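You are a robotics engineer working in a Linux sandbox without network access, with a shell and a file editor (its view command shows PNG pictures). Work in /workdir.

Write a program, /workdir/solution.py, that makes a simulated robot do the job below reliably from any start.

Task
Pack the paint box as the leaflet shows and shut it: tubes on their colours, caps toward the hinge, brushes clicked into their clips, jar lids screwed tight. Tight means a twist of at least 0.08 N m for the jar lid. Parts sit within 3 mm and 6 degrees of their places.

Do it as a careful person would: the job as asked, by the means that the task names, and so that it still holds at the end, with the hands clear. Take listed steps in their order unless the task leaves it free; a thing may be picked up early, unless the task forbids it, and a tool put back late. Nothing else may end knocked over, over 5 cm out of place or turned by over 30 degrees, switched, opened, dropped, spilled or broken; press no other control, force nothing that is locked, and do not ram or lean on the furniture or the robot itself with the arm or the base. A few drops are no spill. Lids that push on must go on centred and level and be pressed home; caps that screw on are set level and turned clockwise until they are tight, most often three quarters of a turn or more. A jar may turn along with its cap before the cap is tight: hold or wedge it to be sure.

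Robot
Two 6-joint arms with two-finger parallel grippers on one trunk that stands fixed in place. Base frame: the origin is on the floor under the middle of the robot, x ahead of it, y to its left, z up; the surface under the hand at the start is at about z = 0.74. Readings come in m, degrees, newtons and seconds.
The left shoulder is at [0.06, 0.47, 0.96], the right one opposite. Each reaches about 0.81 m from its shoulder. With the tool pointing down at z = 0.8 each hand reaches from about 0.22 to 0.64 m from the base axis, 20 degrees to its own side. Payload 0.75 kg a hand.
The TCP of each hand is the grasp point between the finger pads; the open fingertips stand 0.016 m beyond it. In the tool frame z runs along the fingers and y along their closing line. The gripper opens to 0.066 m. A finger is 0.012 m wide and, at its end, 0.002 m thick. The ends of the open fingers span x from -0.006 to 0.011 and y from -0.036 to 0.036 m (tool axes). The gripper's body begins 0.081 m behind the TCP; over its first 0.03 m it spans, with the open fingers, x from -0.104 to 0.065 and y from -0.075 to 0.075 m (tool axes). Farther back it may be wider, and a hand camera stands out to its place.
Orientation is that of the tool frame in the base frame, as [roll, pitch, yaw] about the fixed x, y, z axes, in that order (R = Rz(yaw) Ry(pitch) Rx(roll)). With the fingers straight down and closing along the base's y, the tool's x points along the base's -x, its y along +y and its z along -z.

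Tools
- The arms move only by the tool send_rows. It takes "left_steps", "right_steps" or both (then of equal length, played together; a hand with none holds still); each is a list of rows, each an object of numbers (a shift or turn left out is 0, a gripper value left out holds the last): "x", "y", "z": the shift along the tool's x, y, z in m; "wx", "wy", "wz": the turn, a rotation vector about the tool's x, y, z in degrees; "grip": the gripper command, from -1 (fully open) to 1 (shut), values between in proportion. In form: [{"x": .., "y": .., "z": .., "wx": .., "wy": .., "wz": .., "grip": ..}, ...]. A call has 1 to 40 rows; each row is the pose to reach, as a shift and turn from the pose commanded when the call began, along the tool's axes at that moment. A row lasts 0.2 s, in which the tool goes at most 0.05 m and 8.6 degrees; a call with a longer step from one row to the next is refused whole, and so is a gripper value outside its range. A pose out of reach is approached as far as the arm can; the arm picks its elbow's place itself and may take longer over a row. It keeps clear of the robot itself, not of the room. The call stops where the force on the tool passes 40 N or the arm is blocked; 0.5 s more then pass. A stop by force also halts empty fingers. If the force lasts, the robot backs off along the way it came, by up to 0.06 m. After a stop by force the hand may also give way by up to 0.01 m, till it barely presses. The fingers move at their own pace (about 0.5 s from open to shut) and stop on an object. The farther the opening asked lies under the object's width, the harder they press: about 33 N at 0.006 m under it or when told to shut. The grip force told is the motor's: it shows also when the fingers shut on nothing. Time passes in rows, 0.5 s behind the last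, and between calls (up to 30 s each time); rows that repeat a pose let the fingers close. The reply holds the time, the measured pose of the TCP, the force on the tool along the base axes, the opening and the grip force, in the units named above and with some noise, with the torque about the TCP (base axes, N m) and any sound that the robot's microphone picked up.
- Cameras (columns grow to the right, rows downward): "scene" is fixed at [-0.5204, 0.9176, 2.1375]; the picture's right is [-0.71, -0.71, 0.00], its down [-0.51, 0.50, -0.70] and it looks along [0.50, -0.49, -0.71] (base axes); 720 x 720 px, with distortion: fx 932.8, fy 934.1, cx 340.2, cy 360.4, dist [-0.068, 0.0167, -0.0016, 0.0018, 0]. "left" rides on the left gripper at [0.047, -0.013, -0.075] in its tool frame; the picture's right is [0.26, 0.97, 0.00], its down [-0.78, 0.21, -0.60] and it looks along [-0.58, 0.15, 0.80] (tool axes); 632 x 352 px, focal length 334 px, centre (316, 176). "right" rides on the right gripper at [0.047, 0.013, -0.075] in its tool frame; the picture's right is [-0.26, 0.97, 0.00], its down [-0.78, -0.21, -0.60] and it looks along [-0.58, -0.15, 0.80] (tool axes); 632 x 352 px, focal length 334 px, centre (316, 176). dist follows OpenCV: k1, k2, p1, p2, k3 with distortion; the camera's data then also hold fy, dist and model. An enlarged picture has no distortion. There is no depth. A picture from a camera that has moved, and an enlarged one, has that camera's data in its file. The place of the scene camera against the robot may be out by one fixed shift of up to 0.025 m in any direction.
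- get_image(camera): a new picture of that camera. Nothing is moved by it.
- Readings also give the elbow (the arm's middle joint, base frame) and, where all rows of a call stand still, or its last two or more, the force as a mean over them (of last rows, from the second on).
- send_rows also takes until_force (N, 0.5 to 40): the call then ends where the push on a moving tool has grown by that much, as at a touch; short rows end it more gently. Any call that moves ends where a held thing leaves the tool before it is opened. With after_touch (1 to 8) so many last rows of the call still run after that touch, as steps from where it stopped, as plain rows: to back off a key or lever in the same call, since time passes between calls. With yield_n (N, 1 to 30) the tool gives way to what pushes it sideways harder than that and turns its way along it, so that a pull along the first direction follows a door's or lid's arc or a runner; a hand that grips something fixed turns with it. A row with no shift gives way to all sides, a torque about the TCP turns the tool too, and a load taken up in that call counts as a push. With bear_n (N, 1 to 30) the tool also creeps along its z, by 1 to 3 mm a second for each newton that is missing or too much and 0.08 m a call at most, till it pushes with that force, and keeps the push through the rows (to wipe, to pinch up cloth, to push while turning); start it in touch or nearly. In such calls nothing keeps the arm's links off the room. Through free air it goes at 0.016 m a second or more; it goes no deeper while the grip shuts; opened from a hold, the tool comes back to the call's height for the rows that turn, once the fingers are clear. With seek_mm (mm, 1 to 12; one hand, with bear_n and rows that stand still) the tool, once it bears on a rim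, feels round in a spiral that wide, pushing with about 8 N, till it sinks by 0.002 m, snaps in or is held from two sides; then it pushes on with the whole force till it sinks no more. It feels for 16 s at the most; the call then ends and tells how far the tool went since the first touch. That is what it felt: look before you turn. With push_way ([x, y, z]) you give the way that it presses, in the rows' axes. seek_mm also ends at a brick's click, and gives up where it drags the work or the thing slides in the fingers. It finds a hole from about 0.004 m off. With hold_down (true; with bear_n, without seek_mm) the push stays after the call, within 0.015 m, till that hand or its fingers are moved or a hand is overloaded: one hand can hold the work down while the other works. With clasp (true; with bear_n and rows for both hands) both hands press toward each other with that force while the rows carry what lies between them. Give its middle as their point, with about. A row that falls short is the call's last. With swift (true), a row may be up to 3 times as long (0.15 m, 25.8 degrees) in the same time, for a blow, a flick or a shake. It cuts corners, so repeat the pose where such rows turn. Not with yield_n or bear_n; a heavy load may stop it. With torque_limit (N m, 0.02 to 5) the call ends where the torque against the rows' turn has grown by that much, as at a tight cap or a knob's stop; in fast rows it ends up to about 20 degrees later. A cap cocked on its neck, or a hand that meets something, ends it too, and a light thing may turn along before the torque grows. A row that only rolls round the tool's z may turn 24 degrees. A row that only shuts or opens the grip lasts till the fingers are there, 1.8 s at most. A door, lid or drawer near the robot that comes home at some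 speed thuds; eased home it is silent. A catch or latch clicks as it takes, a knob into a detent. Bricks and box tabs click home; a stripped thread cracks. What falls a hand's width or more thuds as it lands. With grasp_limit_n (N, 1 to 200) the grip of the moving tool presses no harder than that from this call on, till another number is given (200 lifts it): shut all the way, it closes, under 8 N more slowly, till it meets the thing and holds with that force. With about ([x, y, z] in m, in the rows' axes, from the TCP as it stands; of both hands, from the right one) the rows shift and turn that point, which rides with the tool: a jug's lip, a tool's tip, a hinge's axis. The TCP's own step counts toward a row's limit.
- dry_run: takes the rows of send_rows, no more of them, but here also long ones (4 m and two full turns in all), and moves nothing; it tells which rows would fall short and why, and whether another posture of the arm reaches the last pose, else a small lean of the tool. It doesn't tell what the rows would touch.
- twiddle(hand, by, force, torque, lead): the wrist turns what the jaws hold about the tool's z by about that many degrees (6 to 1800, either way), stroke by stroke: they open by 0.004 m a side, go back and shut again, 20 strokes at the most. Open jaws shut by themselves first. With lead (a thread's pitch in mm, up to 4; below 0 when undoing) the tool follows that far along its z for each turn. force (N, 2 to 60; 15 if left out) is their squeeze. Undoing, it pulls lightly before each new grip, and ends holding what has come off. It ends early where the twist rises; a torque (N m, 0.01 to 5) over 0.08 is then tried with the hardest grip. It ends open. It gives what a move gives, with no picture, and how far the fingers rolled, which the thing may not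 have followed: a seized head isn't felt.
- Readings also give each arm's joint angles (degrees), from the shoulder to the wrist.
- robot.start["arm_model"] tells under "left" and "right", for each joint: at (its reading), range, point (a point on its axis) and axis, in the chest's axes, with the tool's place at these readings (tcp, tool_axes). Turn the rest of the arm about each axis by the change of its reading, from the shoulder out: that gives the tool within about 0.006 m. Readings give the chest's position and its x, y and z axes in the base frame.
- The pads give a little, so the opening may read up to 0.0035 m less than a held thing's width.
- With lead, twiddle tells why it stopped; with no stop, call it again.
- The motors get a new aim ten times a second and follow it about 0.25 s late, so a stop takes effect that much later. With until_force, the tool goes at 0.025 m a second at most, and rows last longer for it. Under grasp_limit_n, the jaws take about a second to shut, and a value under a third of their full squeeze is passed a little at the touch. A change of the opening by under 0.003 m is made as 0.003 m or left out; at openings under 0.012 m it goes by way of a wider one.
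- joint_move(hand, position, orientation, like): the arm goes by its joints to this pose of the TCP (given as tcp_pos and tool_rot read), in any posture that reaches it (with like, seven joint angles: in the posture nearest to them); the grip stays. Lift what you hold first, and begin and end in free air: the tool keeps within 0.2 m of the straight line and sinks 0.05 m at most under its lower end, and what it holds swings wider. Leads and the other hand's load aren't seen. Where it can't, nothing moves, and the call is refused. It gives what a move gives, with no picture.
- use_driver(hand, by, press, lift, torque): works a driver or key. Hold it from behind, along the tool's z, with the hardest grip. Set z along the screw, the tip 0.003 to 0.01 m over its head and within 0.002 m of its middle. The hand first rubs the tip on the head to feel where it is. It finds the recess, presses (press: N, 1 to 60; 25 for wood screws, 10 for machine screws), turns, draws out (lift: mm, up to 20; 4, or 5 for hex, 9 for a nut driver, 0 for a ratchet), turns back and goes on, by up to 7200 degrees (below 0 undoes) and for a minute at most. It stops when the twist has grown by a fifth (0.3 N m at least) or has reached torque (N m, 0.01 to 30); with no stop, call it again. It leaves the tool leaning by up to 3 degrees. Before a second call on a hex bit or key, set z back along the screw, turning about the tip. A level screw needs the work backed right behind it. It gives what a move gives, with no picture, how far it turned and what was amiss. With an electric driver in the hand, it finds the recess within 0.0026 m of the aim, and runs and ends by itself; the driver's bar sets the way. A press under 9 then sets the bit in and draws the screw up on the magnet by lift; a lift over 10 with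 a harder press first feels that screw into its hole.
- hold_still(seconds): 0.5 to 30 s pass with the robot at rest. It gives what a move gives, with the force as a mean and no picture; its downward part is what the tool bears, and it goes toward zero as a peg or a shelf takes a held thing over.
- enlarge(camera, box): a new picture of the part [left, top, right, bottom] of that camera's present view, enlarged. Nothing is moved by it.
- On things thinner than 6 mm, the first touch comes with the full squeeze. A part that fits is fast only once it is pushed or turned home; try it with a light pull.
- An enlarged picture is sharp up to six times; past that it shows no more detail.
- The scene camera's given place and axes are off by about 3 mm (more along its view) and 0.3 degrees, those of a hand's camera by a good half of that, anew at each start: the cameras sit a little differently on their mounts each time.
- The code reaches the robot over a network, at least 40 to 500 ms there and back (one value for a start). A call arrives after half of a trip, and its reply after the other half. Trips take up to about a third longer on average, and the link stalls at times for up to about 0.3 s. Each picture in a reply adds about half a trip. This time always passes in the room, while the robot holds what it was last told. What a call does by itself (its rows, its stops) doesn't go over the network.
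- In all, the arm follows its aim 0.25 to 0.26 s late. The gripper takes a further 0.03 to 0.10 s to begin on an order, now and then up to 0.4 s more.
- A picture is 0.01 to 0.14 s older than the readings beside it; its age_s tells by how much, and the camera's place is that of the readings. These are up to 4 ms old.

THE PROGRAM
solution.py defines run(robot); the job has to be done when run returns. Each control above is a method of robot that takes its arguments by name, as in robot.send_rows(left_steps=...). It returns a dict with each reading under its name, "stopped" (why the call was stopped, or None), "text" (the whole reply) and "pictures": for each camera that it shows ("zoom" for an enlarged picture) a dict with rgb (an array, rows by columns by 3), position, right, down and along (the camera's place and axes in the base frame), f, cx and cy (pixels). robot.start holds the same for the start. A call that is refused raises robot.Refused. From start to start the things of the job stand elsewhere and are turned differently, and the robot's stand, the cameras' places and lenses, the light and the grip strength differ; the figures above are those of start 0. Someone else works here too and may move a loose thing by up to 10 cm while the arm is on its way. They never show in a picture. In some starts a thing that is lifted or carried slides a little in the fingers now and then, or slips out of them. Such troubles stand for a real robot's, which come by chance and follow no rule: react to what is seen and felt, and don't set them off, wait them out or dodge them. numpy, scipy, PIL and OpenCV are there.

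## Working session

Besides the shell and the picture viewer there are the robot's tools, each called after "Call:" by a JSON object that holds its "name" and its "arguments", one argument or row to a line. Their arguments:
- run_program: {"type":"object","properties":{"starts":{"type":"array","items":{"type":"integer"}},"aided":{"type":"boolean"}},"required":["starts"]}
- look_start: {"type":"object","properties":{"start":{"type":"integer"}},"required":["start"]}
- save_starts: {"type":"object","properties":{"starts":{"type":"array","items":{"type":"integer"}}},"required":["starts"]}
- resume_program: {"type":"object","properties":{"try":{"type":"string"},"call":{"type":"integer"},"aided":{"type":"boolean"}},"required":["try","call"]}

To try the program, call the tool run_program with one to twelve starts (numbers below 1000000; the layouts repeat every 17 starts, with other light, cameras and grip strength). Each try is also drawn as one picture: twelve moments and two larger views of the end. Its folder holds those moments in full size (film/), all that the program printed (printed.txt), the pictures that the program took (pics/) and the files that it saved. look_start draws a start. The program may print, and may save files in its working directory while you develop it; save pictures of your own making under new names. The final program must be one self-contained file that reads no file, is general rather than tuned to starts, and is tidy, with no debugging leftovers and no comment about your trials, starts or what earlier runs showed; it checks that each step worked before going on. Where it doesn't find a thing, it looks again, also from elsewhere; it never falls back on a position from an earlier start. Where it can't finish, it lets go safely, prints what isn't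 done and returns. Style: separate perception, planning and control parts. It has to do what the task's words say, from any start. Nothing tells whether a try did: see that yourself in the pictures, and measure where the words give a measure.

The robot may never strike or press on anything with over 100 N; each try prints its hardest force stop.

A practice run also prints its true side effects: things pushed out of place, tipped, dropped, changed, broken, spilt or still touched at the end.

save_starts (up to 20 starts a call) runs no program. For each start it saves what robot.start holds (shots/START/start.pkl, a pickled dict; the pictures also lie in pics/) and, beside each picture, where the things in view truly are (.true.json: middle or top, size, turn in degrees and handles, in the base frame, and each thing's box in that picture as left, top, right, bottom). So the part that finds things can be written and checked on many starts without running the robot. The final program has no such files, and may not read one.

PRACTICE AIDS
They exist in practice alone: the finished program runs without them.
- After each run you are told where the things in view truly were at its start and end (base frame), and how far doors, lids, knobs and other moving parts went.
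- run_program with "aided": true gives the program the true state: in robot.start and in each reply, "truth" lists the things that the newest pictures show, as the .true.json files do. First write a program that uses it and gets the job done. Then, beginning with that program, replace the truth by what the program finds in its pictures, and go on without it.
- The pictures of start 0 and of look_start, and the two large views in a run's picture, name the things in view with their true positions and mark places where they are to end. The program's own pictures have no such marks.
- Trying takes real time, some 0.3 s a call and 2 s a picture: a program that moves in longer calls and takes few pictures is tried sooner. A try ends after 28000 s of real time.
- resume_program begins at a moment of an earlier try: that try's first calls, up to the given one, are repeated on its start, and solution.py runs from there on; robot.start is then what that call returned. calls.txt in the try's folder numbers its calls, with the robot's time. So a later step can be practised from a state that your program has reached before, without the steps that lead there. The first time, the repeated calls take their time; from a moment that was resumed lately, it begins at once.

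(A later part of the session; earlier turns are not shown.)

```bash
cd /workdir && cat src/40_plan.py
```

```text
# ======================================================================================
# Planning
# ======================================================================================

TALL = 240.0


class Solids:
    """Blocks that the arm has to keep clear of."""

    def __init__(self):
        self.axes, self.middles, self.halves = np.zeros((0, 3, 3)), np.zeros((0, 3)), np.zeros((0, 3))

    def add(self, frame, bounds):
        bounds = np.asarray(bounds, float).reshape(-1, 2, 3)
        self.axes = np.r_[self.axes, np.tile(frame[:3, :3], (len(bounds), 1, 1))]
        self.middles = np.r_[self.middles, apply(frame, bounds.mean(1))]
        self.halves = np.r_[self.halves, (bounds[:, 1] - bounds[:, 0]) / 2]
        return self

    def distances(self, points, which):
        beyond = np.abs((points[None] - self.middles[which, None]) @ self.axes[which]) - self.halves[which, None]
        return norm(np.maximum(beyond, 0)) + np.minimum(beyond.max(2), 0)

    def clearance(self, balls, enough=30.0):
        """The least distance from the balls to any block, up to what is enough."""
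        probes = balls[::9]
        reach = (norm(balls[:, None, :3] - probes[:, :3]) + balls[:, 3:]).min(1).max() if len(self.axes) > 12 else 1e9
        near = self.distances(probes[:, :3], slice(None)).min(1) < reach + enough
        return float((self.distances(balls[:, :3], near) - balls[:, 3]).min(initial=enough))


def solids_of(world, *skipped, detailed=False):
    """The room, the known things, and tall blocks wherever the table isn't known to be bare."""
    table, stand = ((-500, -1200, 0), (1500, 1200, TABLE)), ((-500, -700, 0), (165, 700, TABLE + 40))
    beyond = [((-500, low, 0), (1500, low + 400, 2000)) for low in (-1180, 800)]
    solids = Solids().add(np.eye(4), [table, stand, ((world.edge + 690, -900, 0), (1500, 900, 2000))] + beyond)
    for shape, frame in world.bodies(*skipped):
        whole = (shape.bounds[:, 0].min(0), shape.bounds[:, 1].max(0))
        solids.add(frame, shape.bounds[:len(BOX_SOLID)] if detailed or shape is COVER else whole)
    tiles = world.clutter[:160].reshape(32, 5, 72, 5).mean((1, 3)) > 0.3
    for row, filled in enumerate(tiles):
        for first, last in np.flatnonzero(np.diff(np.r_[0, filled, 0])).reshape(-1, 2):
            low, high = CELLS[5 * row, 5 * first] - 2, CELLS[5 * row + 4, 5 * last - 1] + 2
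            solids.add(np.eye(4), ((*low, TABLE), (*high, TABLE + TALL)))
    return solids


def with_load(hand, thing, held):
    """The hand's balls together with points all over the thing that it holds."""
    points = grid(*(np.linspace(-half, half, max(2, int(half / 7))) for half in thing.shape.half))
    return np.r_[hand, np.c_[apply(held, points), np.zeros(len(points))]]


def joint_cost(start, end):
    return norm((end - start) * (1, 1, 1, 0.3, 0.3, 0.12))


def places_round(side, joints):
    """Joints that have the tool raised, drawn toward the shoulder, moved aside or backed along its axis."""
    tool = tool_at(side, joints)
    back = unit((SHOULDER[side] - tool[:3, 3]) * (1, 1, 0))
    shifts = grid((0, 40, 90, 150, 220, 290), (0, 60, 130, 210, 300), (0, -70, 70))[1:] @ (Z, back, np.cross(Z, back))
    tools = [shifted(tool, shift) for shift in np.r_[shifts, np.outer((-40, -90), tool[:3, 2])]]
    places = (joints_at(side, each) for each in tools if each[0, 3] > min(255, tool[0, 3] - 1))
    return [place for place in places if joint_room(place) > -2 and np.abs(place - joints).max() < 100]


def route(side, start, end, hand, solids):
    """Joint waypoints from start to end that keep clear of the solids, by a wide margin if there is room."""
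    def room(joints):
        return solids.clearance(arm_balls(side, joints, hand))

    ends = [(tool_at(side, joints)[:3, 3], room(joints)) for joints in (start, end)]
    places = np.array([start, end] + places_round(side, start) + places_round(side, end))
    for wanted, share, growth in ((22, 0.75, 0.15), (10, 0.4, 0.05)):
        def is_free(joints):
            place = tool_at(side, joints)[:3, 3]
            margins = (min(share * left, left - 1) + growth * norm(place - spot) for spot, left in ends)
            return room(joints) >= min(wanted, *margins)
        way = shortest_way(places, is_free)
        if way:
            return way
    raise Trouble("the arm has no free way")


def shortest_way(places, is_free):
    """The shortest way from the first of these joints to the second; a stretch is checked only once it is wanted."""
    def passable(first, second):
        count = max(1, math.ceil(np.abs((second - first) / (1.6, 1.6, 1.6, 4, 4, 8)).max()))
        return all(is_free(first + (second - first) * k / count) for k in sorted(range(1, count), key=lambda k: -(k & -k)))

    usable = functools.cache(lambda index: index < 2 or is_free(places[index]))
    left, waiting, reached = joint_cost(places, places[1]), [(0.0, 0.0, (0,))], set()
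    for _ in range(6000):
        if not waiting:
            break
        _, cost, way = heapq.heappop(waiting)
        if way[-1] in reached or not usable(way[-1]) or (len(way) > 1 and not passable(*places[list(way[-2:])])):
            continue
        if way[-1] == 1:
            return list(places[list(way[1:])])
        reached.add(way[-1])
        for index, more in enumerate(cost + 6 + joint_cost(places[way[-1]], places)):
            if index not in reached:
                heapq.heappush(waiting, (more + 1.3 * left[index], more, way + (index,)))
    return None


def viewpoint(side, mask, points, distance, now, world, solids, used=()):
    """A tool pose from which a hand's camera sees the points well, with its merit; (None, -inf) if there is none."""
    middle, hand = points.mean(0), hand_balls(WIDE)
    view, mount = copy.copy(mask), mask.camera
    sight = unit(np.array([0.0, -0.25, 1.0]))
    aim = pose(rotation=turn(unit(np.cross(sight, Z)) * angle_between(sight, Z)))
    home = math.degrees(math.atan2(*(SHOULDER[side] - middle)[1::-1]))
    slants = [(0, 0)] + [(tilt, home + off) for tilt in (15, 30, 45) for off in (-100, -50, 0, 50, 100)]
    cover, options = [(COVER, world.box.pose @ cover_at(world.cover))], []
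    for (tilt, heading), roll, far in itertools.product(slants, range(0, 360, 30), (distance, 0.85 * distance)):
        axes = turn(Z * heading) @ turn(Y * tilt) @ turn(Z * roll) @ DOWN
        view.camera = pose(middle - axes[:, 2] * far, axes) @ aim
        tool = view.camera @ inverse(mount)
        joints = joints_at(side, tool)
        if joint_room(joints) < 4:
            continue
        shown = view.shows(points) & (cast_into(view.eye, unit(points - view.eye), cover)[3] < 0)
        merit = shown.mean() - 0.12 * (tilt / 45) ** 2 - 0.0012 * joint_cost(now, joints)
        merit -= sum(0.5 * math.exp(-(joint_cost(other, joints) + 0.2 * abs(other[5] - joints[5])) / 35) for other in used)
        options.append((merit, tool, joints))
    for merit, tool, joints in sorted(options, key=lambda option: -option[0]):
        if solids.clearance(arm_balls(side, joints, hand)) >= 25:
            return tool, merit
    return None, -math.inf
```

```bash
cd /workdir && cat src/45_ways.py
```

```text
@dataclass
class Manner:
    """How a kind of part is held: where, how deep and how hard, the play of the open fingers on taking it
    and on letting go, how high over its seat it is lined up, and the turns of the hand that will do."""
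    point: tuple
    depth: float
    force: float
    play: float
    parting: float
    entry: float
    yaws: tuple
    pitches: tuple
    rolls: tuple = (0,)


def both_ways(*angles):
    return (0,) + tuple(s * angle for angle in angles for s in (1, -1))


MANNERS = {
    "tube": Manner((0, 8, 0), 1.6, 8, 17, 6, 14, (90, 270), both_ways(12, 24, 35, 46), both_ways(8, 16, 22, 29)),
    "brush": Manner((0, 0, 0), 2.5, 200, 17, 8, 11, (0, 180), both_ways(15, 25, 34, 42), both_ways(8, 14, 20)),
    "tin": Manner((0, 0, 9.5), 3.0, 20, 16, 5, 14.5, (0, 90, 180, 270), both_ways(8, 16, 25, 35)),
    "jar": Manner((0, 0, 0), 3.0, 20, 18, 6, 14.5, (0, 90, 180, 270), both_ways(8, 16, 25, 35)),
    "lid": Manner((0, 0, 0), 1.5, 15, 18, 10, 5, tuple(range(0, 360, 30)), both_ways(12, 24, 35))}
HOVER, BACK, LIFT = 44.0, 70.0, 55.0


@dataclass(eq=False)
class Grasp:
    """The tool's pose in a thing's frame, the width between the pads, the opening to come with, and a cost."""
    tool: np.ndarray
    width: float
    opening: float
    cost: float


@dataclass
class Way:
    """Which hand takes a thing how, and where it goes: to a pose in the box's frame, or to one on the table."""
    thing: Thing
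    side: str
    grasp: Grasp
    goal: np.ndarray


def tool_on(point, depth, yaw, pitch=0, roll=0):
    """The tool with its fingertips so deep beyond a point."""
    return pose(point, turn(Z * yaw) @ turn(X * roll) @ turn(Y * pitch) @ DOWN) @ pose(Z * depth - PAD)


def backed(tool, distance):
    return tool @ pose(-Z * distance)


def grasps_of(thing):
    """The ways to hold a thing. Those on a tube that has rolled are set as if it hadn't, in a slot the fingers
    must not come down beyond the dividers, and a cocked lid is pinched along the axis that it has tipped about."""
    manner, grasps, between_dividers = MANNERS[thing.kind], [], in_slot(thing)
    if is_cocked(thing):
        x, y, _ = (inverse(thing.in_box) @ thing.seat)[:3, 3]
        manner = dataclasses.replace(manner, yaws=math.degrees(math.atan2(y, x)) + np.array([0, 180]), pitches=(0,))
    upright = rolled(np.eye(4), -roll_of(thing.pose) if thing.kind == "tube" and thing.pose is not None else 0)
    for yaw in manner.yaws:
        across = turn(Z * yaw)[:, 1]
        width = 2 * float(99 - thing.shape.cast(manner.point + 99 * across, -across[None])[0][0])
        for pitch, roll in itertools.product(manner.pitches, manner.rolls):
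            cost = (pitch / 20) ** 2 + (roll / 14) ** 2 + 2.0 * (thing.kind == "brush" and yaw == 180)
            depth = max(min(manner.depth, 1.0), manner.depth - abs(roll) / 30 - abs(pitch) / 25)
            tool = upright @ tool_on(manner.point, depth, yaw, pitch, roll)
            plays = (8, 5) if between_dividers else (manner.play - abs(roll) / 4, 6)
            grasps += [Grasp(tool, width, min(WIDE, width + play), cost + more) for play, more in zip(plays, (0, 9))]
    return grasps


def strain(side, tools, hand, solids, graze=0.8):
    """What speaks against the arm's going through these poses; infinite if it can't."""
    joints = []
    for tool in tools:
        joints.append(joints_at(side, tool))
        if joint_room(joints[-1]) < 0.5 or np.abs(joints[-1] - joints[max(len(joints) - 2, 0)]).max() > 70:
            return math.inf
    room = min(solids.clearance(arm_balls(side, each, hand), 3.0) for each in joints)
    return math.inf if room < -graze else 2.0 * (3 - room) + 0.6 * max(0.0, 10 - min(map(joint_room, joints)))


def taking_strain(side, thing, frame, grasp, solids):
    tool = frame @ grasp.tool
    near_robot = max(0.0, 275 - frame[0, 3]) * (tool[0, 2] + 0.6) / 4
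    tools = (backed(tool, BACK), tool, shifted(tool, Z * LIFT))
    graze = 2.0 if thing.in_box is None or thing.kind == "tube" else 0.8
    return near_robot + strain(side, tools, hand_balls(grasp.opening), solids, graze)


def putting_strain(side, thing, frame, grasp, solids):
    tool = frame @ grasp.tool
    hand = hand_balls(grasp.width + MANNERS[thing.kind].parting / 3)
    return strain(side, (shifted(tool, Z * HOVER), tool, backed(tool, LIFT)), hand, solids)


def drop_height(thing, tool, width):
    """How high over its seat a tube is let go, so that no fingertip is caught between the dividers."""
    if thing.kind != "tube":
        return 0.0
    tips = apply(tool, grid(FINGER_LINES[2, :, 0], (-width / 2 - 2, width / 2 + 2), PAD[2:]))
    return max(0.3, TABLE + DIVIDER_TOP - 1.5 - tips[:, 2].min())


def cheapest_first(options, further_cost):
    """Goes through (cost, option) pairs by total cost; the further cost is worked out only when it is needed."""
    waiting = []
    for index, (cost, option) in enumerate(sorted(options, key=first_of) + [(math.inf, None)]):
        while waiting and waiting[0][0] <= cost:
            yield heapq.heappop(waiting)[2]
        if option is not None and (total := cost + further_cost(option)) < math.inf:
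            heapq.heappush(waiting, (total, index, option))


def seats_of(thing):
    """The poses in the box that will do for a thing, each with a cost. A brush is round, so it may be rolled;
    in the hand it looks a little nearer to its bristles' end than it is, which is allowed for."""
    if thing.kind == "brush":
        return [(abs(roll) / 1.5, thing.seat @ pose(0.8 * X, turn(X * roll))) for roll in both_ways(10, 20, 30)]
    return [(0, thing.seat @ level_pose(0, 0, 0, yaw)) for yaw in np.arange(0, 360, max(thing.period, 45))]


def ways_to_seat(world, thing, from_here=True):
    """The ways to put a thing into its seat, the best first; from here: those that can take it where it lies."""
    solids = solids_of(world, thing, detailed=True)

    @functools.cache
    def taking(side, grasp):
        return taking_strain(side, thing, thing.pose, grasp, solids) if from_here else 0.0

    def further_cost(way):
        goal = world.box.pose @ way.goal
        drop = drop_height(thing, goal @ way.grasp.tool, way.grasp.width)
        if drop > 5.6 or taking(way.side, way.grasp) == math.inf:
            return math.inf
        putting = putting_strain(way.side, thing, shifted(goal, Z * drop), way.grasp, solids)
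        return taking(way.side, way.grasp) + putting + drop ** 2 / 3

    choices = itertools.product(SIDES, grasps_of(thing), seats_of(thing))
    return cheapest_first([(grasp.cost + cost, Way(thing, side, grasp, seat)) for side, grasp, (cost, seat) in choices],
                          further_cost)


def takings(world, thing):
    """The hands and grasps that can take a thing where it lies, the best first."""
    solids = solids_of(world, thing, detailed=True)
    return cheapest_first([(grasp.cost, (side, grasp)) for side in SIDES for grasp in grasps_of(thing)],
                          lambda option: taking_strain(option[0], thing, thing.pose, option[1], solids))


def free_poses(world, thing, sides, box_poses):
    """Poses on bare table, clear of the box at all these poses, those within easy reach of the hands first."""
    room = ndimage.distance_transform_edt(world.on_table(CELLS) & ~world.clutter) * CELL
    for shape, frame in [(other.shape, other.pose) for other in world.known(thing)] + [(OPEN_BOX, b) for b in box_poses]:
        room = np.minimum(room, footprint_distance(shape, frame, CELLS))
    places = grid(np.arange(290, 680, 20), np.arange(-600, 601, 20), np.arange(0, 360, 30))
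    probes = grid(*(np.linspace(-half, half, 2 + int(half / 12)) for half in thing.shape.half[:2])) @ (1, 1j)
    probes = (places[:, :2] @ (1, 1j))[:, None] + np.exp(1j * np.radians(places[:, 2:])) * probes
    cells = (np.array([probes.real, probes.imag]) - CELLS[0, 0, :, None, None]) / CELL
    room = ndimage.map_coordinates(room, cells, order=1).min(1)
    cost = 0.15 * norm(places[:, :2] - world.box.pose[:2, 3]) + 4 * np.maximum(45 - room, 0)
    cost += sum(np.abs(norm(places[:, :2] - SHOULDER[side][:2]) - 400) ** 2 / 120 for side in sides)
    best = [k for k in np.argsort(cost) if room[k] > 22]
    return [level_pose(x, y, TABLE + thing.height, yaw) for x, y, yaw in places[best[:120] + best[120:1500:7]]]


def ways_aside(world, thing, box_poses, holds=None):
    """Ways to a free spot from where the thing can go to its seat once the box is at the last of these poses."""
    later = world.with_box_at(box_poses[-1])
    twin = later.parts[world.parts.index(thing)]
    solids, solids_later = solids_of(world, thing, detailed=True), solids_of(later, twin, detailed=True)
    onward = list(itertools.islice(ways_to_seat(later, twin, from_here=False), 16))
    roll = roll_of(thing.pose) if thing.kind == "tube" else 0

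    @functools.cache
    def goals(side):
        spots = free_poses(world, thing, (side, onward[0].side if onward else side), box_poses)
        return spots + [rolled(spot, math.copysign(30, roll)) for spot in spots if abs(roll) > 15]

    @functools.cache
    def leads_on(side, index):
        return not onward or any(taking_strain(way.side, thing, goals(side)[index], way.grasp, solids_later) < 6
                                 for way in onward)

    for side, grasp in itertools.islice(holds or takings(world, thing), 16):
        costs = ((putting_strain(side, thing, goal, grasp, solids), index) for index, goal in enumerate(goals(side)))
        index = next((index for cost, index in costs if cost < 7.5 and leads_on(side, index)), None)
        if index is not None:
            yield Way(thing, side, grasp, goals(side)[index])


def can_take(world, part, box):
    """Whether a hand could take a loose part if the box had that pose."""
    later = world.with_box_at(box)
    twin = later.parts[world.parts.index(part)]
    return twin.pose is not None and any(takings(later, twin))


def parts_near(world, box):
    return [part for part in world.known(world.rest) if part.in_box is None and distance_from_box(part, [box]) < 200]


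def cut_off(world, box):
    """The loose parts that can well be taken now but not with the box at that pose."""
    return [part for part in parts_near(world, box) if not is_behind_cover(world.box.pose, part.pose[:3, 3])
            and not can_take(world, part, box) and any(takings(world, part))]


def covered_part(world):
    """A loose part that no hand can take because of the box, if there is one."""
    return next((part for part in parts_near(world, world.box.pose)
                 if not any(takings(world, part)) and can_take(world, part, shifted(world.box.pose, X * 2000))), None)


# The box is worked on where both hands reach all over it, with its hinge away from the robot.
HANDY_Y, HANDY_YAW = (-20.0, 0.0, 20.0, 40.0, 60.0, 80.0, 100.0, 120.0), -90.0
SWEPT = Shape([block((-148, 148), (-132, 138), (0, 1), "wood")])


def handy_x(world):
    return max(355.0, world.edge + 100) + np.array([0.0, 15.0])


def jar_reach(box):
    """How far the right arm has to reach for the farther jar."""
    return max(norm(apply(box, (x, y, 0))[:2] - SHOULDER["right"][:2]) for x, y, _ in POCKETS[:2])


def footing(world, box):
    """How far the box's nearest foot stands from the table's edge, on which it would catch."""
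    return apply(box, grid((-113, 113), (-76, 76), (0,)))[:, 0].min() - world.edge


def is_handy(world):
    (near, far), box = handy_x(world), world.box.pose
    return (near - 14 < box[0, 3] < far + 12 and HANDY_Y[0] - 10 < box[1, 3] < HANDY_Y[-1] + 10
            and abs(wrap(yaw_of(box) - HANDY_YAW)) < 6 and jar_reach(box) < 580)


def box_path(corners):
    """Poses of the box, a small step apart, through (x, y, yaw) corners."""
    path = [corners[0]]
    for start, end in itertools.pairwise(np.array(corners)):
        count = math.ceil(max(norm((end - start)[:2]) / 35, abs(end[2] - start[2]) / 18))
        path += list(np.linspace(start, end, count + 1)[1:])
    return [level_pose(x, y, TABLE, yaw) for x, y, yaw in path]


def box_corners(world):
    """The corners of paths that bring the box to hand: straight, or with a turn on the spot on the way."""
    start = (*world.box.pose[:2, 3], yaw_of(world.box.pose))
    short = wrap(HANDY_YAW - start[2])
    pivots = [start[:2]] + list(itertools.product(handy_x(world)[0] + np.arange(35, 180, 35), range(-60, 190, 40)))
    for x, y, angle in itertools.product(handy_x(world), HANDY_Y, {short, short - math.copysign(360, short)}):
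        end = (x, y, start[2] + angle)
        if jar_reach(level_pose(*end[:2], TABLE, HANDY_YAW)) <= 565 and abs(angle) < 230:
            yield from [[start, end]] * (abs(angle) < 100)
            yield from ([start, (*pivot, start[2]), (*pivot, end[2]), end] for pivot in pivots)


def uncovering_corners(world, part):
    """The corners of straight paths at whose end the box is clear of a part."""
    start = np.r_[world.box.pose[:2, 3], yaw_of(world.box.pose)]
    for end in start + grid((0, 40, 80), range(-210, 301, 30), both_ways(25, 50, 80))[1:]:
        box = level_pose(*end[:2], TABLE, end[2])
        if not is_behind_cover(box, part.pose[:3, 3], 178) and distance_from_box(part, [box]) > 25:
            yield [start, end]


def is_behind_cover(box, points, half_width=200):
    x, y, _ = apply(inverse(box), points).T
    return (np.abs(x) < half_width) & (0 < y) & (y < 320)


def distance_from_box(part, box_poses):
    corners = apply(part.pose, part.shape.corners)[:, :2]
    return min(footprint_distance(SWEPT, frame, corners).min() for frame in box_poses)


@dataclass
class BoxPath:
    """Poses of the box, how many of them it can go through now, and the parts to be moved out of their way first."""
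    cost: float
    poses: list
    usable: int
    in_way: list


def box_paths(world, corners):
    """Those of the box's paths through these corners that touch nothing but loose parts, the best first.
    A part behind the open lid is hard to take, so it is better left till the box has been turned."""
    def spots(thing, *counts):
        return apply(thing.pose, thing.shape.half * grid(*(np.linspace(-1, 1, n) for n in counts), (0,)))[:, :2]

    lying = [thing for thing in world.known() if thing.in_box is None]
    loose = [thing for thing in lying if thing.kind not in ("rest", "brush")]
    fixed = np.concatenate([spots(thing, 7, 7) for thing in lying if thing not in loose] + [np.full((1, 2), 1e4)])
    tall = np.r_[CELLS[world.clutter & ~ndimage.binary_erosion(world.clutter)][::3],
                 grid((165,), np.arange(-400, 400, 20))]
    probes = np.array([spots(part, 2, 3) for part in loose]).reshape(-1, 6, 2)
    middles = np.array([part.pose[:3, 3] for part in loose]).reshape(-1, 3)
    hidden = is_behind_cover(world.box.pose, middles)
    known, paths = {}, []

    def room(frame):
        key = frame.round(3).tobytes()
        if key not in known:
            least = min(footprint_distance(SWEPT, frame, fixed).min(), footprint_distance(OPEN_BOX, frame, tall).min())
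            known[key] = np.r_[min(least, footing(world, frame)), footprint_distance(SWEPT, frame, probes).min(1)]
        return known[key]

    for poses in map(box_path, corners):
        rooms = np.array([room(frame) for frame in poses])
        if (rooms[:, 0] < np.minimum(20, rooms[0, 0] - 3 + 4 * np.arange(len(poses)))).any():
            continue
        touched = rooms[:, 1:] < np.minimum(rooms[0, 1:] - 2, 18)
        turned = np.array([abs(wrap(yaw_of(frame) - HANDY_YAW)) < 40 for frame in poses])
        later = hidden & ~touched[~turned].any(0) & ~turned[0]
        usable = np.r_[touched[:, later].any(1), True].argmax()
        in_way = touched[:usable].any(0)
        cost = len(poses) + 3 * touched.any(0).sum() + 25 * (in_way & hidden).sum()
        cost += ((2 + 7 * hidden) * (is_behind_cover(poses[-1], middles, 178) & ~touched.any(0))).sum()
        cost += abs(poses[-1][1, 3] - 35) / 15 + np.maximum(45 - rooms[1:, 0], 0).mean() / 2
        paths.append(BoxPath(cost, poses, usable, list(itertools.compress(loose, in_way))))
    return sorted(paths, key=lambda path: path.cost)


@functools.cache
def box_grasps():
    """Holds on the box: across the two dividers of a slot, or on a wall."""
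    spots = [((x, y, 14), 3.5, 90, 36, abs(x - 7) / 50 + abs(y + 16) / 50) for x in SLOT_X[1:6] for y in (-16, -65)]
    spots += [((x, y, 29), 5, 90, 8, 5) for x, y in ((-144, 0), (-144, -70), (-144, 60), (144, -20), (144, -75), (144, 50))]
    spots += [((x, -106.5, 29), 3, 0, 8, 5) for x in (-90, 0, 90)]
    return [Grasp(tool_on(point, depth, yaw + flip, pitch), width, width + 15, cost + (pitch / 20) ** 2)
            for point, depth, yaw, width, cost in spots for flip in (0, 180) for pitch in both_ways(15, 30, 42)]


def plan_drag(world, covered, setbacks):
    """How to move the box next, to hand or off a part that it covers: a way whose goal is as much of a path as
    its hold is good for, the whole path, and the parts that lie on it. Holds that have failed are put last."""
    solids, verdicts = {}, {}

    def holds_on(side, grasp, before, frame):
        """The hand leads the box in a turn, as the pads give way."""
        place = frame.round(2).tobytes()
        key = (side, id(grasp), before.round(2).tobytes(), place)
        if place not in solids:
            solids[place] = solids_of(world.with_box_at(frame), detailed=True)
        if key not in verdicts:
            lead = np.clip(2 * wrap(yaw_of(frame) - yaw_of(before)), -28, 28)
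            tool, tips = frame @ grasp.tool, apply(frame @ grasp.tool, PAD)
            tools = (before @ grasp.tool, tool, level_pose(*tips, lead) @ pose(-tips) @ tool)
            verdicts[key] = keeps_up(side, tools, solids[place])
        return verdicts[key]

    now, holds, caught = solids_of(world, detailed=True), [], footing(world, world.box.pose) < 0
    for side, grasp in itertools.product(SIDES, box_grasps()):
        tool = world.box.pose @ grasp.tool
        cost = grasp.cost + strain(side, (backed(tool, BACK), tool), hand_balls(grasp.opening), now) / 3
        if cost < math.inf and keeps_up(side, (tool, tool), now) and apply(tool, PAD)[0] > 275:
            holds.append((cost + caught * tool[0, 3] / 10 + 4 * setbacks[side, grasp], side, grasp))
    if covered is None:
        paths = box_paths(world, box_corners(world))
    else:
        paths = box_paths(world, uncovering_corners(world, covered))[:60]
        paths = list(itertools.islice((path for path in paths if can_take(world, covered, path.poses[-1])), 16))
    least, best = math.inf, None
    for path, (more, side, grasp) in itertools.product(paths[:8] + paths[8:200:8], sorted(holds, key=first_of)):
        count, cost = 1, path.cost + more
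        while cost < least and count < path.usable and holds_on(side, grasp, *path.poses[count - 1:count + 1]):
            count += 1
        cost += 5 * (count < len(path.poses)) + 0.6 * (len(path.poses) - count)
        if count >= min(3, len(path.poses)) and cost < least:
            least, best = cost, (Way(world.box, side, grasp, path.poses[1:count]), path)
    if best is None:
        raise Trouble("there is no way to move the box")
    way, path = best
    return way, path.poses, path.in_way or cut_off(world, path.poses[-1])


def keeps_up(side, tools, solids):
    """Whether the arm can go on through these poses with room to spare above the fingers."""
    joints = np.array([joints_at(side, tool) for tool in tools])
    if min(map(joint_room, joints[1:])) < 3 or np.abs(np.diff(joints, axis=0)).max() > 60 or tools[-1][0, 3] < 275:
        return False
    upper = hand_balls(WIDE)[hand_balls(WIDE)[:, 2] < -45]
    return all(solids.clearance(arm_balls(side, each, upper), 15.0) >= 15 for each in joints[1:])


# A pocket has less play than the arm's scatter, so a tin or jar goes in by one corner, which is then led along the
# walls. Each step has how far that corner stays off its place, its height over the rim, and a share of the tilt.
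TIPPING = ((1.8, 3, 1), (1.8, -2.4, 1), (-1.8, -4.2, 1), (-1.5, -8.5, 0.8), (-0.8, -10, 0.3))


def plan_tipping(world, side, thing, held, tool):
    """The tool's poses that bring a held thing into the pocket where this pose seats it, by the best corner.
    One toward the shoulder is the worst: that joint would have to turn back against its friction."""
    half, solids, options = thing.shape.half, solids_of(world, thing, detailed=True), []
    for sx, sy in itertools.product((-1, 1), (-1, 1)):
        corner, tilt = half * (sx, sy, -1), np.degrees(2.5 * np.array([-sy / half[1], sx / half[0], 0]))
        tools = [tool @ held @ pose(corner + (-sx * off, -sy * off, POCKET_TOP - FLOOR + height), turn(share * tilt))
                 @ pose(-corner) @ inverse(held) for off, height, share in TIPPING]
        cost = strain(side, tools[2:], hand_balls(2 * abs(held[1, :3]) @ half), solids, 9)
        inward = unit((tool @ held)[:2, :2] @ (sx, sy)) @ unit((SHOULDER[side] - tool[:3, 3])[:2])
        options.append((cost + angle_between(tools[0][:3, 2], -Z) / 10 + 16 * max(inward, 0) ** 2, tools))
    cost, tools = min(options, key=first_of)
    if cost == math.inf:
        raise Trouble(f"the arm can't tilt the {thing}")
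    return tools


FIRST_SPIN, LAST_SPIN = -158.0, 154.0


def plan_screwing(world, lid):
    """The hand and the grasp, with the wrist wound back, that turn a lid on its jar by the wrist alone."""
    solids, frame, options = solids_of(world, lid, detailed=True), over_jar(world, lid), []
    for side in SIDES:
        spin = joints_at(side, frame @ tool_on((0, 0, 0), 0, 0))[5]
        grasps = [Grasp(tool_on((0, 0, 0), 0.5, spin - goal) @ pose(2 * X), 34, 48, 0)
                  for goal in np.linspace(FIRST_SPIN, LAST_SPIN, 9)]
        tools = [backed(frame @ grasps[0].tool, BACK)] + [frame @ grasp.tool for grasp in grasps]
        cost = strain(side, tools, hand_balls(40), solids) + norm(frame[:3, 3] - SHOULDER[side]) / 30
        options.append((cost, side, grasps[0]))
    cost, side, grasp = min(options, key=first_of)
    if cost == math.inf:
        raise Trouble("no hand can turn the lid there")
    return side, grasp


# As the lid comes down one finger bears its side edge. Each step has the lid's angle, how far that
# fingertip reaches past the edge, the opening, and the gap between the edge and that finger.
SHUTTING = ((105, -45, 62, 18), (105, -15, 62, 18), (105, 17, 62, 18), (105, 17, 38, 7), (97, 16, 38, 0),
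            (86, 16, 38, 0), (75, 16, 40, 0), (64, 16, 46, 0), (50, 16, 56, 0), (35, 16, 60, 0), (20, 16, 62, 0),
            (11, 15, 62, 0), (6.5, 12, 62, 0), (3.4, 9, 62, 0), (2, 6, 62, 0), (1.1, 3.5, 62, 0),
            (0.6, 1, 62, 0), (0.4, -2, 62, 0), (0.4, -7, 62, 0), (0.8, -45, 62, 0), (0.8, -95, 62, 0))


def shutting_tools(box, edge, radius, slant, flip):
    """The tool's poses for the steps that ease the lid down by its left (-1) or right (1) edge."""
    tools, along = [], box[:3, :3] @ turn(Y * edge * slant) @ -Z
    for angle, reach, opening, play in SHUTTING:
        cover = box @ cover_at(angle)
        up = unit(np.cross(along, cover[:3, 1])) * -edge
        up *= np.sign(up @ cover[:3, 2])
        tips = apply(cover, (edge * BOX_HALF[0], HINGE[1] - radius, RIM)) + up * (opening / 2 - play) + along * reach
        tools.append(pose(tips, np.c_[np.cross(flip * up, along), flip * up, along]) @ pose(-PAD))
    return tools


def plan_touch(world, point, yaws, joints, *skipped):
    """The hand, now at these joints, and its pose in the box's frame, with shut fingers on a point from above."""
    def further_cost(option):
        side, tool = option[0], world.box.pose @ option[1]
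        cost = strain(side, (backed(tool, BACK), backed(tool, 6)), hand_balls(0), solids)
        cost += max(0.0, 290 - tool[0, 3]) * (tool[0, 2] + 0.6) / 4 + norm(tool[:3, 3] - SHOULDER[side]) / 40
        return cost + joint_cost(joints[side], joints_at(side, tool)) / 30

    solids, tilts = solids_of(world, *skipped, detailed=True), both_ways(8, 16, 24)
    options = [((pitch / 12) ** 2 + (roll / 12) ** 2, (side, tool_on(point, 0, yaw, pitch, roll)))
               for side, yaw, pitch, roll in itertools.product(SIDES, yaws, tilts, tilts)]
    for option in cheapest_first(options, further_cost):
        return option
    raise Trouble("no hand can press there")


def plan_shutting(world):
    """The hand and the choices for shutting_tools that suit the arm best."""
    bare, options = world.with_box_at(world.box.pose), []
    upper = hand_balls(WIDE)[hand_balls(WIDE)[:, 2] < -20]
    solids = {}
    for bare.cover, *_ in SHUTTING:
        solids[bare.cover] = solids_of(bare, detailed=True)
    for side, *choice in itertools.product(SIDES, (-1, 1), (195, 175, 150), (45, 38, 52), (1, -1)):
        joints = np.array([joints_at(side, tool) for tool in shutting_tools(world.box.pose, *choice)])
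        range_left = min(map(joint_room, joints))
        if range_left > 0 and np.abs(np.diff(joints, axis=0)).max() < 60:
            room = min(solids[step[0]].clearance(arm_balls(side, each, upper), 8.0) for step, each in zip(SHUTTING, joints))
            options.append((min(range_left, 10) + 2 * room + choice[1] / 10 - abs(choice[2] - 45) / 4, side, choice))
    if not options:
        raise Trouble("no hand can bring the lid down")
    return max(options, key=first_of)[1:]
```

```bash
cd /workdir && sed -n 1,330p src/60_job.py
```

```text
# ======================================================================================
# The job
# ======================================================================================

PARKING = ((30, -22, 112, 0, 90, 0), (45, -22, 112, 0, 90, 0), (15, 15, 68, 0, 97, 0), (0, 15, 68, 0, 97, 0))
TWIST = 0.15
SKIPS = (0, 0, 1, 0, 2, 4, 0, 7, 1, 12, 3, 20)
NUDGES = ((0, 0),) * 3 + ((1, 0), (-1, 0), (0, 0.9), (0, -0.9), (0, 0), (1.8, 0), (-1.8, 0), (0, 1.6), (0, -1.6))


class Worker:
    """Getting about and looking round."""

    def __init__(self, robot):
        self.link, self.world = Link(robot), World()
        self.calibration = self.world.calibration
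        self.eyes = Eyes(self.link, self.world)
        self.arms = {side: Arm(self.link, side, self.calibration) for side in SIDES}
        self.parked = {side: self.choose_parking(side) for side in SIDES}
        self.setbacks = collections.Counter()

    def choose_parking(self, side):
        """The joints at which an arm waits: the first of the choices, unless another hides much less."""
        choices = np.array(PARKING, float) * (OUTWARD[side], 1, 1, 1, 1, 1)
        hidden = [self.eyes.share_hidden(side, joints) for joints in choices]
        return choices[np.argmin(hidden + np.array([0, 0.05, 0.15, 0.18]))]

    def way_to(self, arm, tool, opening):
        """The read joints that an arm has to go through on a free way to a true pose."""
        side, hand = arm.side, hand_balls(max(arm.opening, opening or 0))
        if arm.load is not None:
            hand = with_load(hand, arm.load, arm.held)
        way = route(side, joints_at(side, arm.tool), joints_at(side, tool), hand, solids_of(self.world, arm.load))
        return [self.calibration.joints(side, tool_at(side, joints)) for joints in way]

    def travel(self, arm, tool, opening=None):
        """Takes an arm by a free way to a true pose, with the other arm out of the way.
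        A way that the robot's own body cuts short is taken up once more from where it has ended."""
        other = self.arms[SIDES[arm.side == "left"]]
        if other.joints[0] * OUTWARD[other.side] < -8 and abs(tool[1, 3]) < 400:
            self.park(other)
        for _ in range(2):
            way = self.way_to(arm, tool, opening)
            with contextlib.suppress(OutOfReach):
                arm.follow(way, opening if arm.load is None else None)
                return
            arm.set_aim()
        raise OutOfReach("the robot's body is in the way")

    def park(self, *arms):
        for arm in arms or self.arms.values():
            if np.abs(arm.joints - self.parked[arm.side]).max() > 6:
                self.travel(arm, tool_at(arm.side, self.parked[arm.side]))

    def find_box(self, side=None):
        """Checks the box's place; if it doesn't show, once more with the arms parked, and then by the hands."""
        for step in (lambda: self.eyes.find_box(side), lambda: self.park() or self.eyes.find_box()):
            with contextlib.suppress(Trouble):
                return step()
        self.calibration.loosen_box(45, 12)
        self.fix_box()

    def look_at(self, points, distance, sides=SIDES, used=None):
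        """A view of the points by the hand that sees them best, from elsewhere than the views used so far."""
        used = {side: [] for side in SIDES} if used is None else used
        solids = solids_of(self.world)
        options = [(*viewpoint(side, self.eyes.masks[side], points, distance, self.arms[side].joints, self.world, solids,
                               used[side]), side) for side in sides]
        tool, _, side = max(options, key=lambda option: option[1])
        if tool is None:
            raise Trouble("no hand can look there")
        used[side].append(joints_at(side, tool))
        with contextlib.suppress(OutOfReach):
            self.travel(self.arms[side], tool, WIDE)
        return self.eyes.hand_view(side)

    def box_points(self):
        return apply(self.world.box.pose, grid((-140, -70, 0, 70, 140), (-100, -50, 0, 50, 100), (20,)))

    def get_ready(self):
        """Lifts the hands clear, finds the box, and calibrates each hand on its fingers and on the box."""
        for arm in self.arms.values():
            arm.set_aim()
            raised, parked = arm.joints - (0, 18, 0, 0, 0, 0), self.parked[arm.side]
            arm.follow([raised, np.r_[raised[0], parked[1:5] - (0, 8, 0, 0), raised[5]], parked], WIDE)
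        self.eyes.find_box()
        for side in SIDES:
            used, sights, mounted = {side: []}, 0, self.eyes.calibrate_mount(side)
            for distance in (380, 340, 300, 360, 260, 320, 380):
                view = self.look_at(self.box_points(), distance, [side], used)
                if not mounted:
                    mounted = self.eyes.calibrate_mount(side)
                    continue
                if self.eyes.see_box(view):
                    sights += 1
                    self.eyes.see_bare_table(view)
                if sights == 4:
                    break
            if sights < 2:
                raise Trouble(f"the {side} hand doesn't find the box")
            self.park(self.arms[side])
            self.find_box()

    def survey(self, wanted, views=8):
        """Looks over the table with the fixed camera, then with the hands at what is least seen,
        till the wanted things are found and little is unseen."""
        world, used = self.world, {side: [] for side in SIDES}
        world.unseen = world.on_table(CELLS).astype(float)
        for thing in world.known():
            world.put(thing, thing.pose, thing.doubt)
        self.park()
        for y in (290, -290):
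            self.eyes.take_stock(self.eyes.scene_view((480, y), 330))
        for _ in range(views):
            world.unseen[footprint_distance(BOX, world.box.pose, CELLS) < 0] = 0
            need = ndimage.gaussian_filter(world.unseen, 60 / CELL, mode="constant")
            if need.max() < 0.3 and all(thing.doubt < 15 for thing in wanted):
                return
            side = min(SIDES, key=lambda s: self.arms[s].joints[0] * OUTWARD[s])
            near = need * np.where(CELLS[..., 1] * OUTWARD[side] > 0, 1.6, 1)
            middle = CELLS[np.unravel_index(near.argmax(), need.shape)]
            apart = norm(CELLS - middle)
            cells = CELLS[(apart < 190) & (world.unseen >= 0.25 * world.unseen[apart < 90].max())]
            world.unseen[apart < 90] *= 0.4
            points = at_level(cells[::len(cells) // 60 + 1], TABLE)
            self.eyes.take_stock(self.look_at(points, 380, [SIDES[int(middle[1] < 0)]], used))

    def locate(self, thing):
        """Makes sure of a thing's place: by looks at where it was, then into the box, then all over the table."""
        world, eyes, used = self.world, self.eyes, {side: [] for side in SIDES}
        looks = ((1, 250), (2.5, 360), (None, 300), (0, 0), (None, 280), (1, 280), (1.5, 320))
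        for (spread, distance), least in zip(looks, np.linspace(1.5, 1.15, len(looks))):
            spot = thing.last if thing.pose is None else thing.pose
            if thing.doubt < (15 if thing.in_box is None else 8):
                return
            if spread == 0:
                self.survey([thing])
            elif spot is not None:
                in_box = spread is None and thing.pose is None
                points = self.box_points() if in_box else spot[:3, 3] + (spread or 1) * grid(*[(-50, 0, 50)] * 2, (0,))
                view = self.look_at(points, distance, used=used)
                box_shows = eyes.see_box(view)
                if thing.pose is None or not eyes.see(view, thing):
                    world.put(thing, None)
                    if not eyes.seek(view, thing) and box_shows:
                        eyes.seek_in_box(view, thing, least)
        if thing.pose is None:
            raise Trouble(f"the {thing} is not to be found")

    def hover(self, arm, tool, opening=None):
        """Takes an arm to a pose given in the box's frame, and follows if the box is moved meanwhile."""
        for _ in range(3):
            self.travel(arm, self.world.box.pose @ tool, opening)
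            before = self.world.box.pose
            if not self.eyes.find_box(arm.side):
                return
            if not is_near(before, self.world.box.pose, 12, 4):
                break
        raise Trouble("the box has been moved")

    def fix_box(self):
        """Takes a good look at the box after it has been moved."""
        used = {side: [] for side in SIDES}
        if not any(self.eyes.see_box(self.look_at(self.box_points(), far, used=used)) for far in (320, 360, 280)):
            raise Trouble("no hand finds the box")


class Handler(Worker):
    """Taking things, putting them down, and moving the box."""

    def first_within_reach(self, ways, frame, skip):
        """The first of the ways (to goals in that frame), after so many, that the arm can get to."""
        ways = reversed(list(itertools.islice(ways, skip + 1))) if skip else ways
        for way in itertools.islice(ways, 16):
            arm, tool = self.arms[way.side], way.thing.pose @ way.grasp.tool
            if all(arm.can_reach(each, with_margin=skip % 2 == 0) for each in (tool, frame @ way.goal @ way.grasp.tool)):
                with contextlib.suppress(Trouble):
                    self.way_to(arm, backed(tool, BACK), way.grasp.opening)
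                    return way
        return None

    def come_in(self, arm, thing, grasp, frame_of=lambda world, thing: thing.pose):
        """Brings the open fingers round a thing, by two looks."""
        planned = thing.pose
        self.travel(arm, backed(frame_of(self.world, thing) @ grasp.tool, BACK), grasp.opening)
        for back in (28, 0):
            view = self.eyes.hand_view(arm.side)
            if thing.in_box is not None:
                self.eyes.see_box(view)
            if not (self.eyes.see(view, thing) or back == 0 and self.eyes.still_shows(view, thing)):
                self.world.put(thing, None)
                raise Trouble(f"the {thing} is not where it was")
            if not is_near(planned, thing.pose, 15, 12):
                raise Trouble(f"the {thing} lies otherwise than planned")
            arm.settle(backed(frame_of(self.world, thing) @ grasp.tool, back), within=1.2)

    def take(self, way):
        """Grips a thing and lifts it."""
        arm, thing, grasp, manner = self.arms[way.side], way.thing, way.grasp, MANNERS[way.thing.kind]
        self.come_in(arm, thing, grasp)
        arm.load, arm.held, arm.width, arm.origin = thing, inverse(grasp.tool), grasp.width, thing.pose
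        self.world.put_in_hand(thing, thing.pose)
        arm.grip(0, manner.force)
        off = apply(inverse(arm.tool) @ thing.pose, manner.point) - apply(arm.held, manner.point)
        arm.held = shifted(arm.held, off * (1, 0, 1))
        if not arm.holds:
            arm.load = None
            self.world.put(thing, arm.origin, 15)
            raise Trouble(f"the hand has missed the {thing}")
        arm.move(shifted(arm.tool, Z * LIFT), step=14)
        if not arm.holds:
            raise Trouble(f"the {thing} has left the hand")

    def look_past_load(self, arm, at_box=True):
        """Checks how the thing sits in the fingers, and gives the box's pose as this hand sees it."""
        if not arm.holds:
            raise Trouble(f"the {arm.load} has left the hand")
        self.world.put_in_hand(arm.load, arm.tool @ arm.held)
        view = self.eyes.hand_view(arm.side)
        box = view.box if at_box and self.eyes.see_box(view) else self.world.box.pose
        held = self.eyes.see_held(view, arm.load, arm.held)
        if held is not None:
            arm.held = held
        return box

    def let_go(self, arm):
        """Opens a little and gives the thing that was held."""
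        thing, frame = arm.load, arm.tool @ arm.held
        arm.release(MANNERS[thing.kind].parting)
        arm.load = None
        self.world.put(thing, frame, 7)
        return thing

    def draw_back(self, arm, thing):
        """Takes the hand clear and looks where the thing has come to lie."""
        arm.move(backed(arm.tool, 22), step=8)
        arm.move(backed(arm.tool, BACK - 22), opening=min(WIDE, arm.opening + 24))
        view = self.eyes.hand_view(arm.side)
        if thing.in_box is not None:
            self.eyes.see_box(view)
        if not self.eyes.see(view, thing):
            thing.doubt = 15

    def set_down(self, arm, goal):
        self.travel(arm, shifted(goal @ inverse(arm.held), Z * HOVER))
        self.look_past_load(arm, at_box=False)
        tool = goal @ inverse(arm.held)
        arm.move(shifted(tool, Z * 10))
        arm.move(tool, step=5, free=False)
        self.draw_back(arm, self.let_go(arm))

    def set_aside(self, thing, box_poses, skip=0):
        """Moves a thing to a free spot, and tells whether there was a way to do so."""
        way = self.first_within_reach(ways_aside(self.world, thing, box_poses), np.eye(4), skip)
        if way is not None:
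            goal = shifted(way.goal, Z * 4 * is_cocked(thing))
            self.take(way)
            self.set_down(self.arms[way.side], goal)
        return way is not None

    def bring_box(self, skip=0):
        """Clears the box's way and draws it, hold by hold, to where both hands can work in it. If it covers a part
        there, it is drawn off that part first. A loose part that no hand can take is pushed along by the box."""
        world, covered, back = self.world, None, []
        for _ in range(24):
            if is_handy(world):
                covered, back = covered_part(world), [world.box.pose]
                if covered is None:
                    return
            elif covered is not None and (covered.pose is None or any(takings(world, covered))):
                covered, back = None, []
            self.locate_lost()
            way, path, in_way = plan_drag(world, covered, self.setbacks)
            for part in in_way:
                self.locate(part)
                if self.set_aside(part, path + back, skip):
                    break
            else:
                self.setbacks[way.side, way.grasp] += 1
                self.drag(way)
                self.setbacks[way.side, way.grasp] -= 1
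                self.fix_box()
                for part in world.known(world.rest):
                    if part.in_box is None and distance_from_box(part, way.goal) < 12:
                        part.doubt = 30
        raise Trouble("the box doesn't come to hand")

    def locate_lost(self):
        """Looks for the parts that have gone from their known places, so that the box doesn't run over them."""
        for part in self.world.parts:
            if part.pose is None and part.last is not None:
                try:
                    self.locate(part)
                except Trouble:
                    part.last = None

    def drag(self, way):
        """Draws the box along by one hold, lifting it a little where a foot is over the table's edge."""
        arm, grasp, world = self.arms[way.side], way.grasp, self.world
        self.travel(arm, backed(world.box.pose @ grasp.tool, BACK), grasp.opening)
        for back in (28, 0):
            if self.eyes.find_box(arm.side):
                return
            self.eyes.see_box(self.eyes.hand_view(arm.side))
            arm.settle(backed(world.box.pose @ grasp.tool, back), within=1.2)
        arm.grip(0, 200)
        if abs(arm.opening - grasp.width) > 5:
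            raise Trouble("the hand has missed the box")
        tips = apply(grasp.tool, PAD)
        for goal in way.goal + way.goal[-1:] * 3:
            slip = inverse(world.box.pose) @ arm.tool @ inverse(grasp.tool)
            spot, twist = apply(slip, tips), yaw_of(slip)
            lift = 9 * (footing(world, world.box.pose) < 0)
            tool = goal @ level_pose(*spot[:2], tips[2] + lift, twist) @ pose(-tips) @ grasp.tool
            arrived = goal is way.goal[-1] and is_near(world.box.pose, goal, 6, 2.5)
            if arrived or abs(twist) > 36 or norm(spot - tips) > 18 or joint_room(joints_at(arm.side, tool)) < 0:
                break
            stopped = arm.move(tool, step=14, free=False, expect_stop=True)["stopped"]
            guess = arm.tool @ inverse(tool) @ goal
            self.eyes.find_box(arm.side, levelled(guess, TABLE))
            if stopped:
                break
        slip = inverse(world.box.pose) @ arm.tool @ inverse(grasp.tool)
        tool = world.box.pose @ pose((*(apply(slip, tips) - tips)[:2], 0)) @ grasp.tool
        arm.move(tool, step=10, free=False)
        arm.grip(grasp.opening)
        arm.move(backed(arm.tool, BACK), step=14)
        self.find_box(arm.side)
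```

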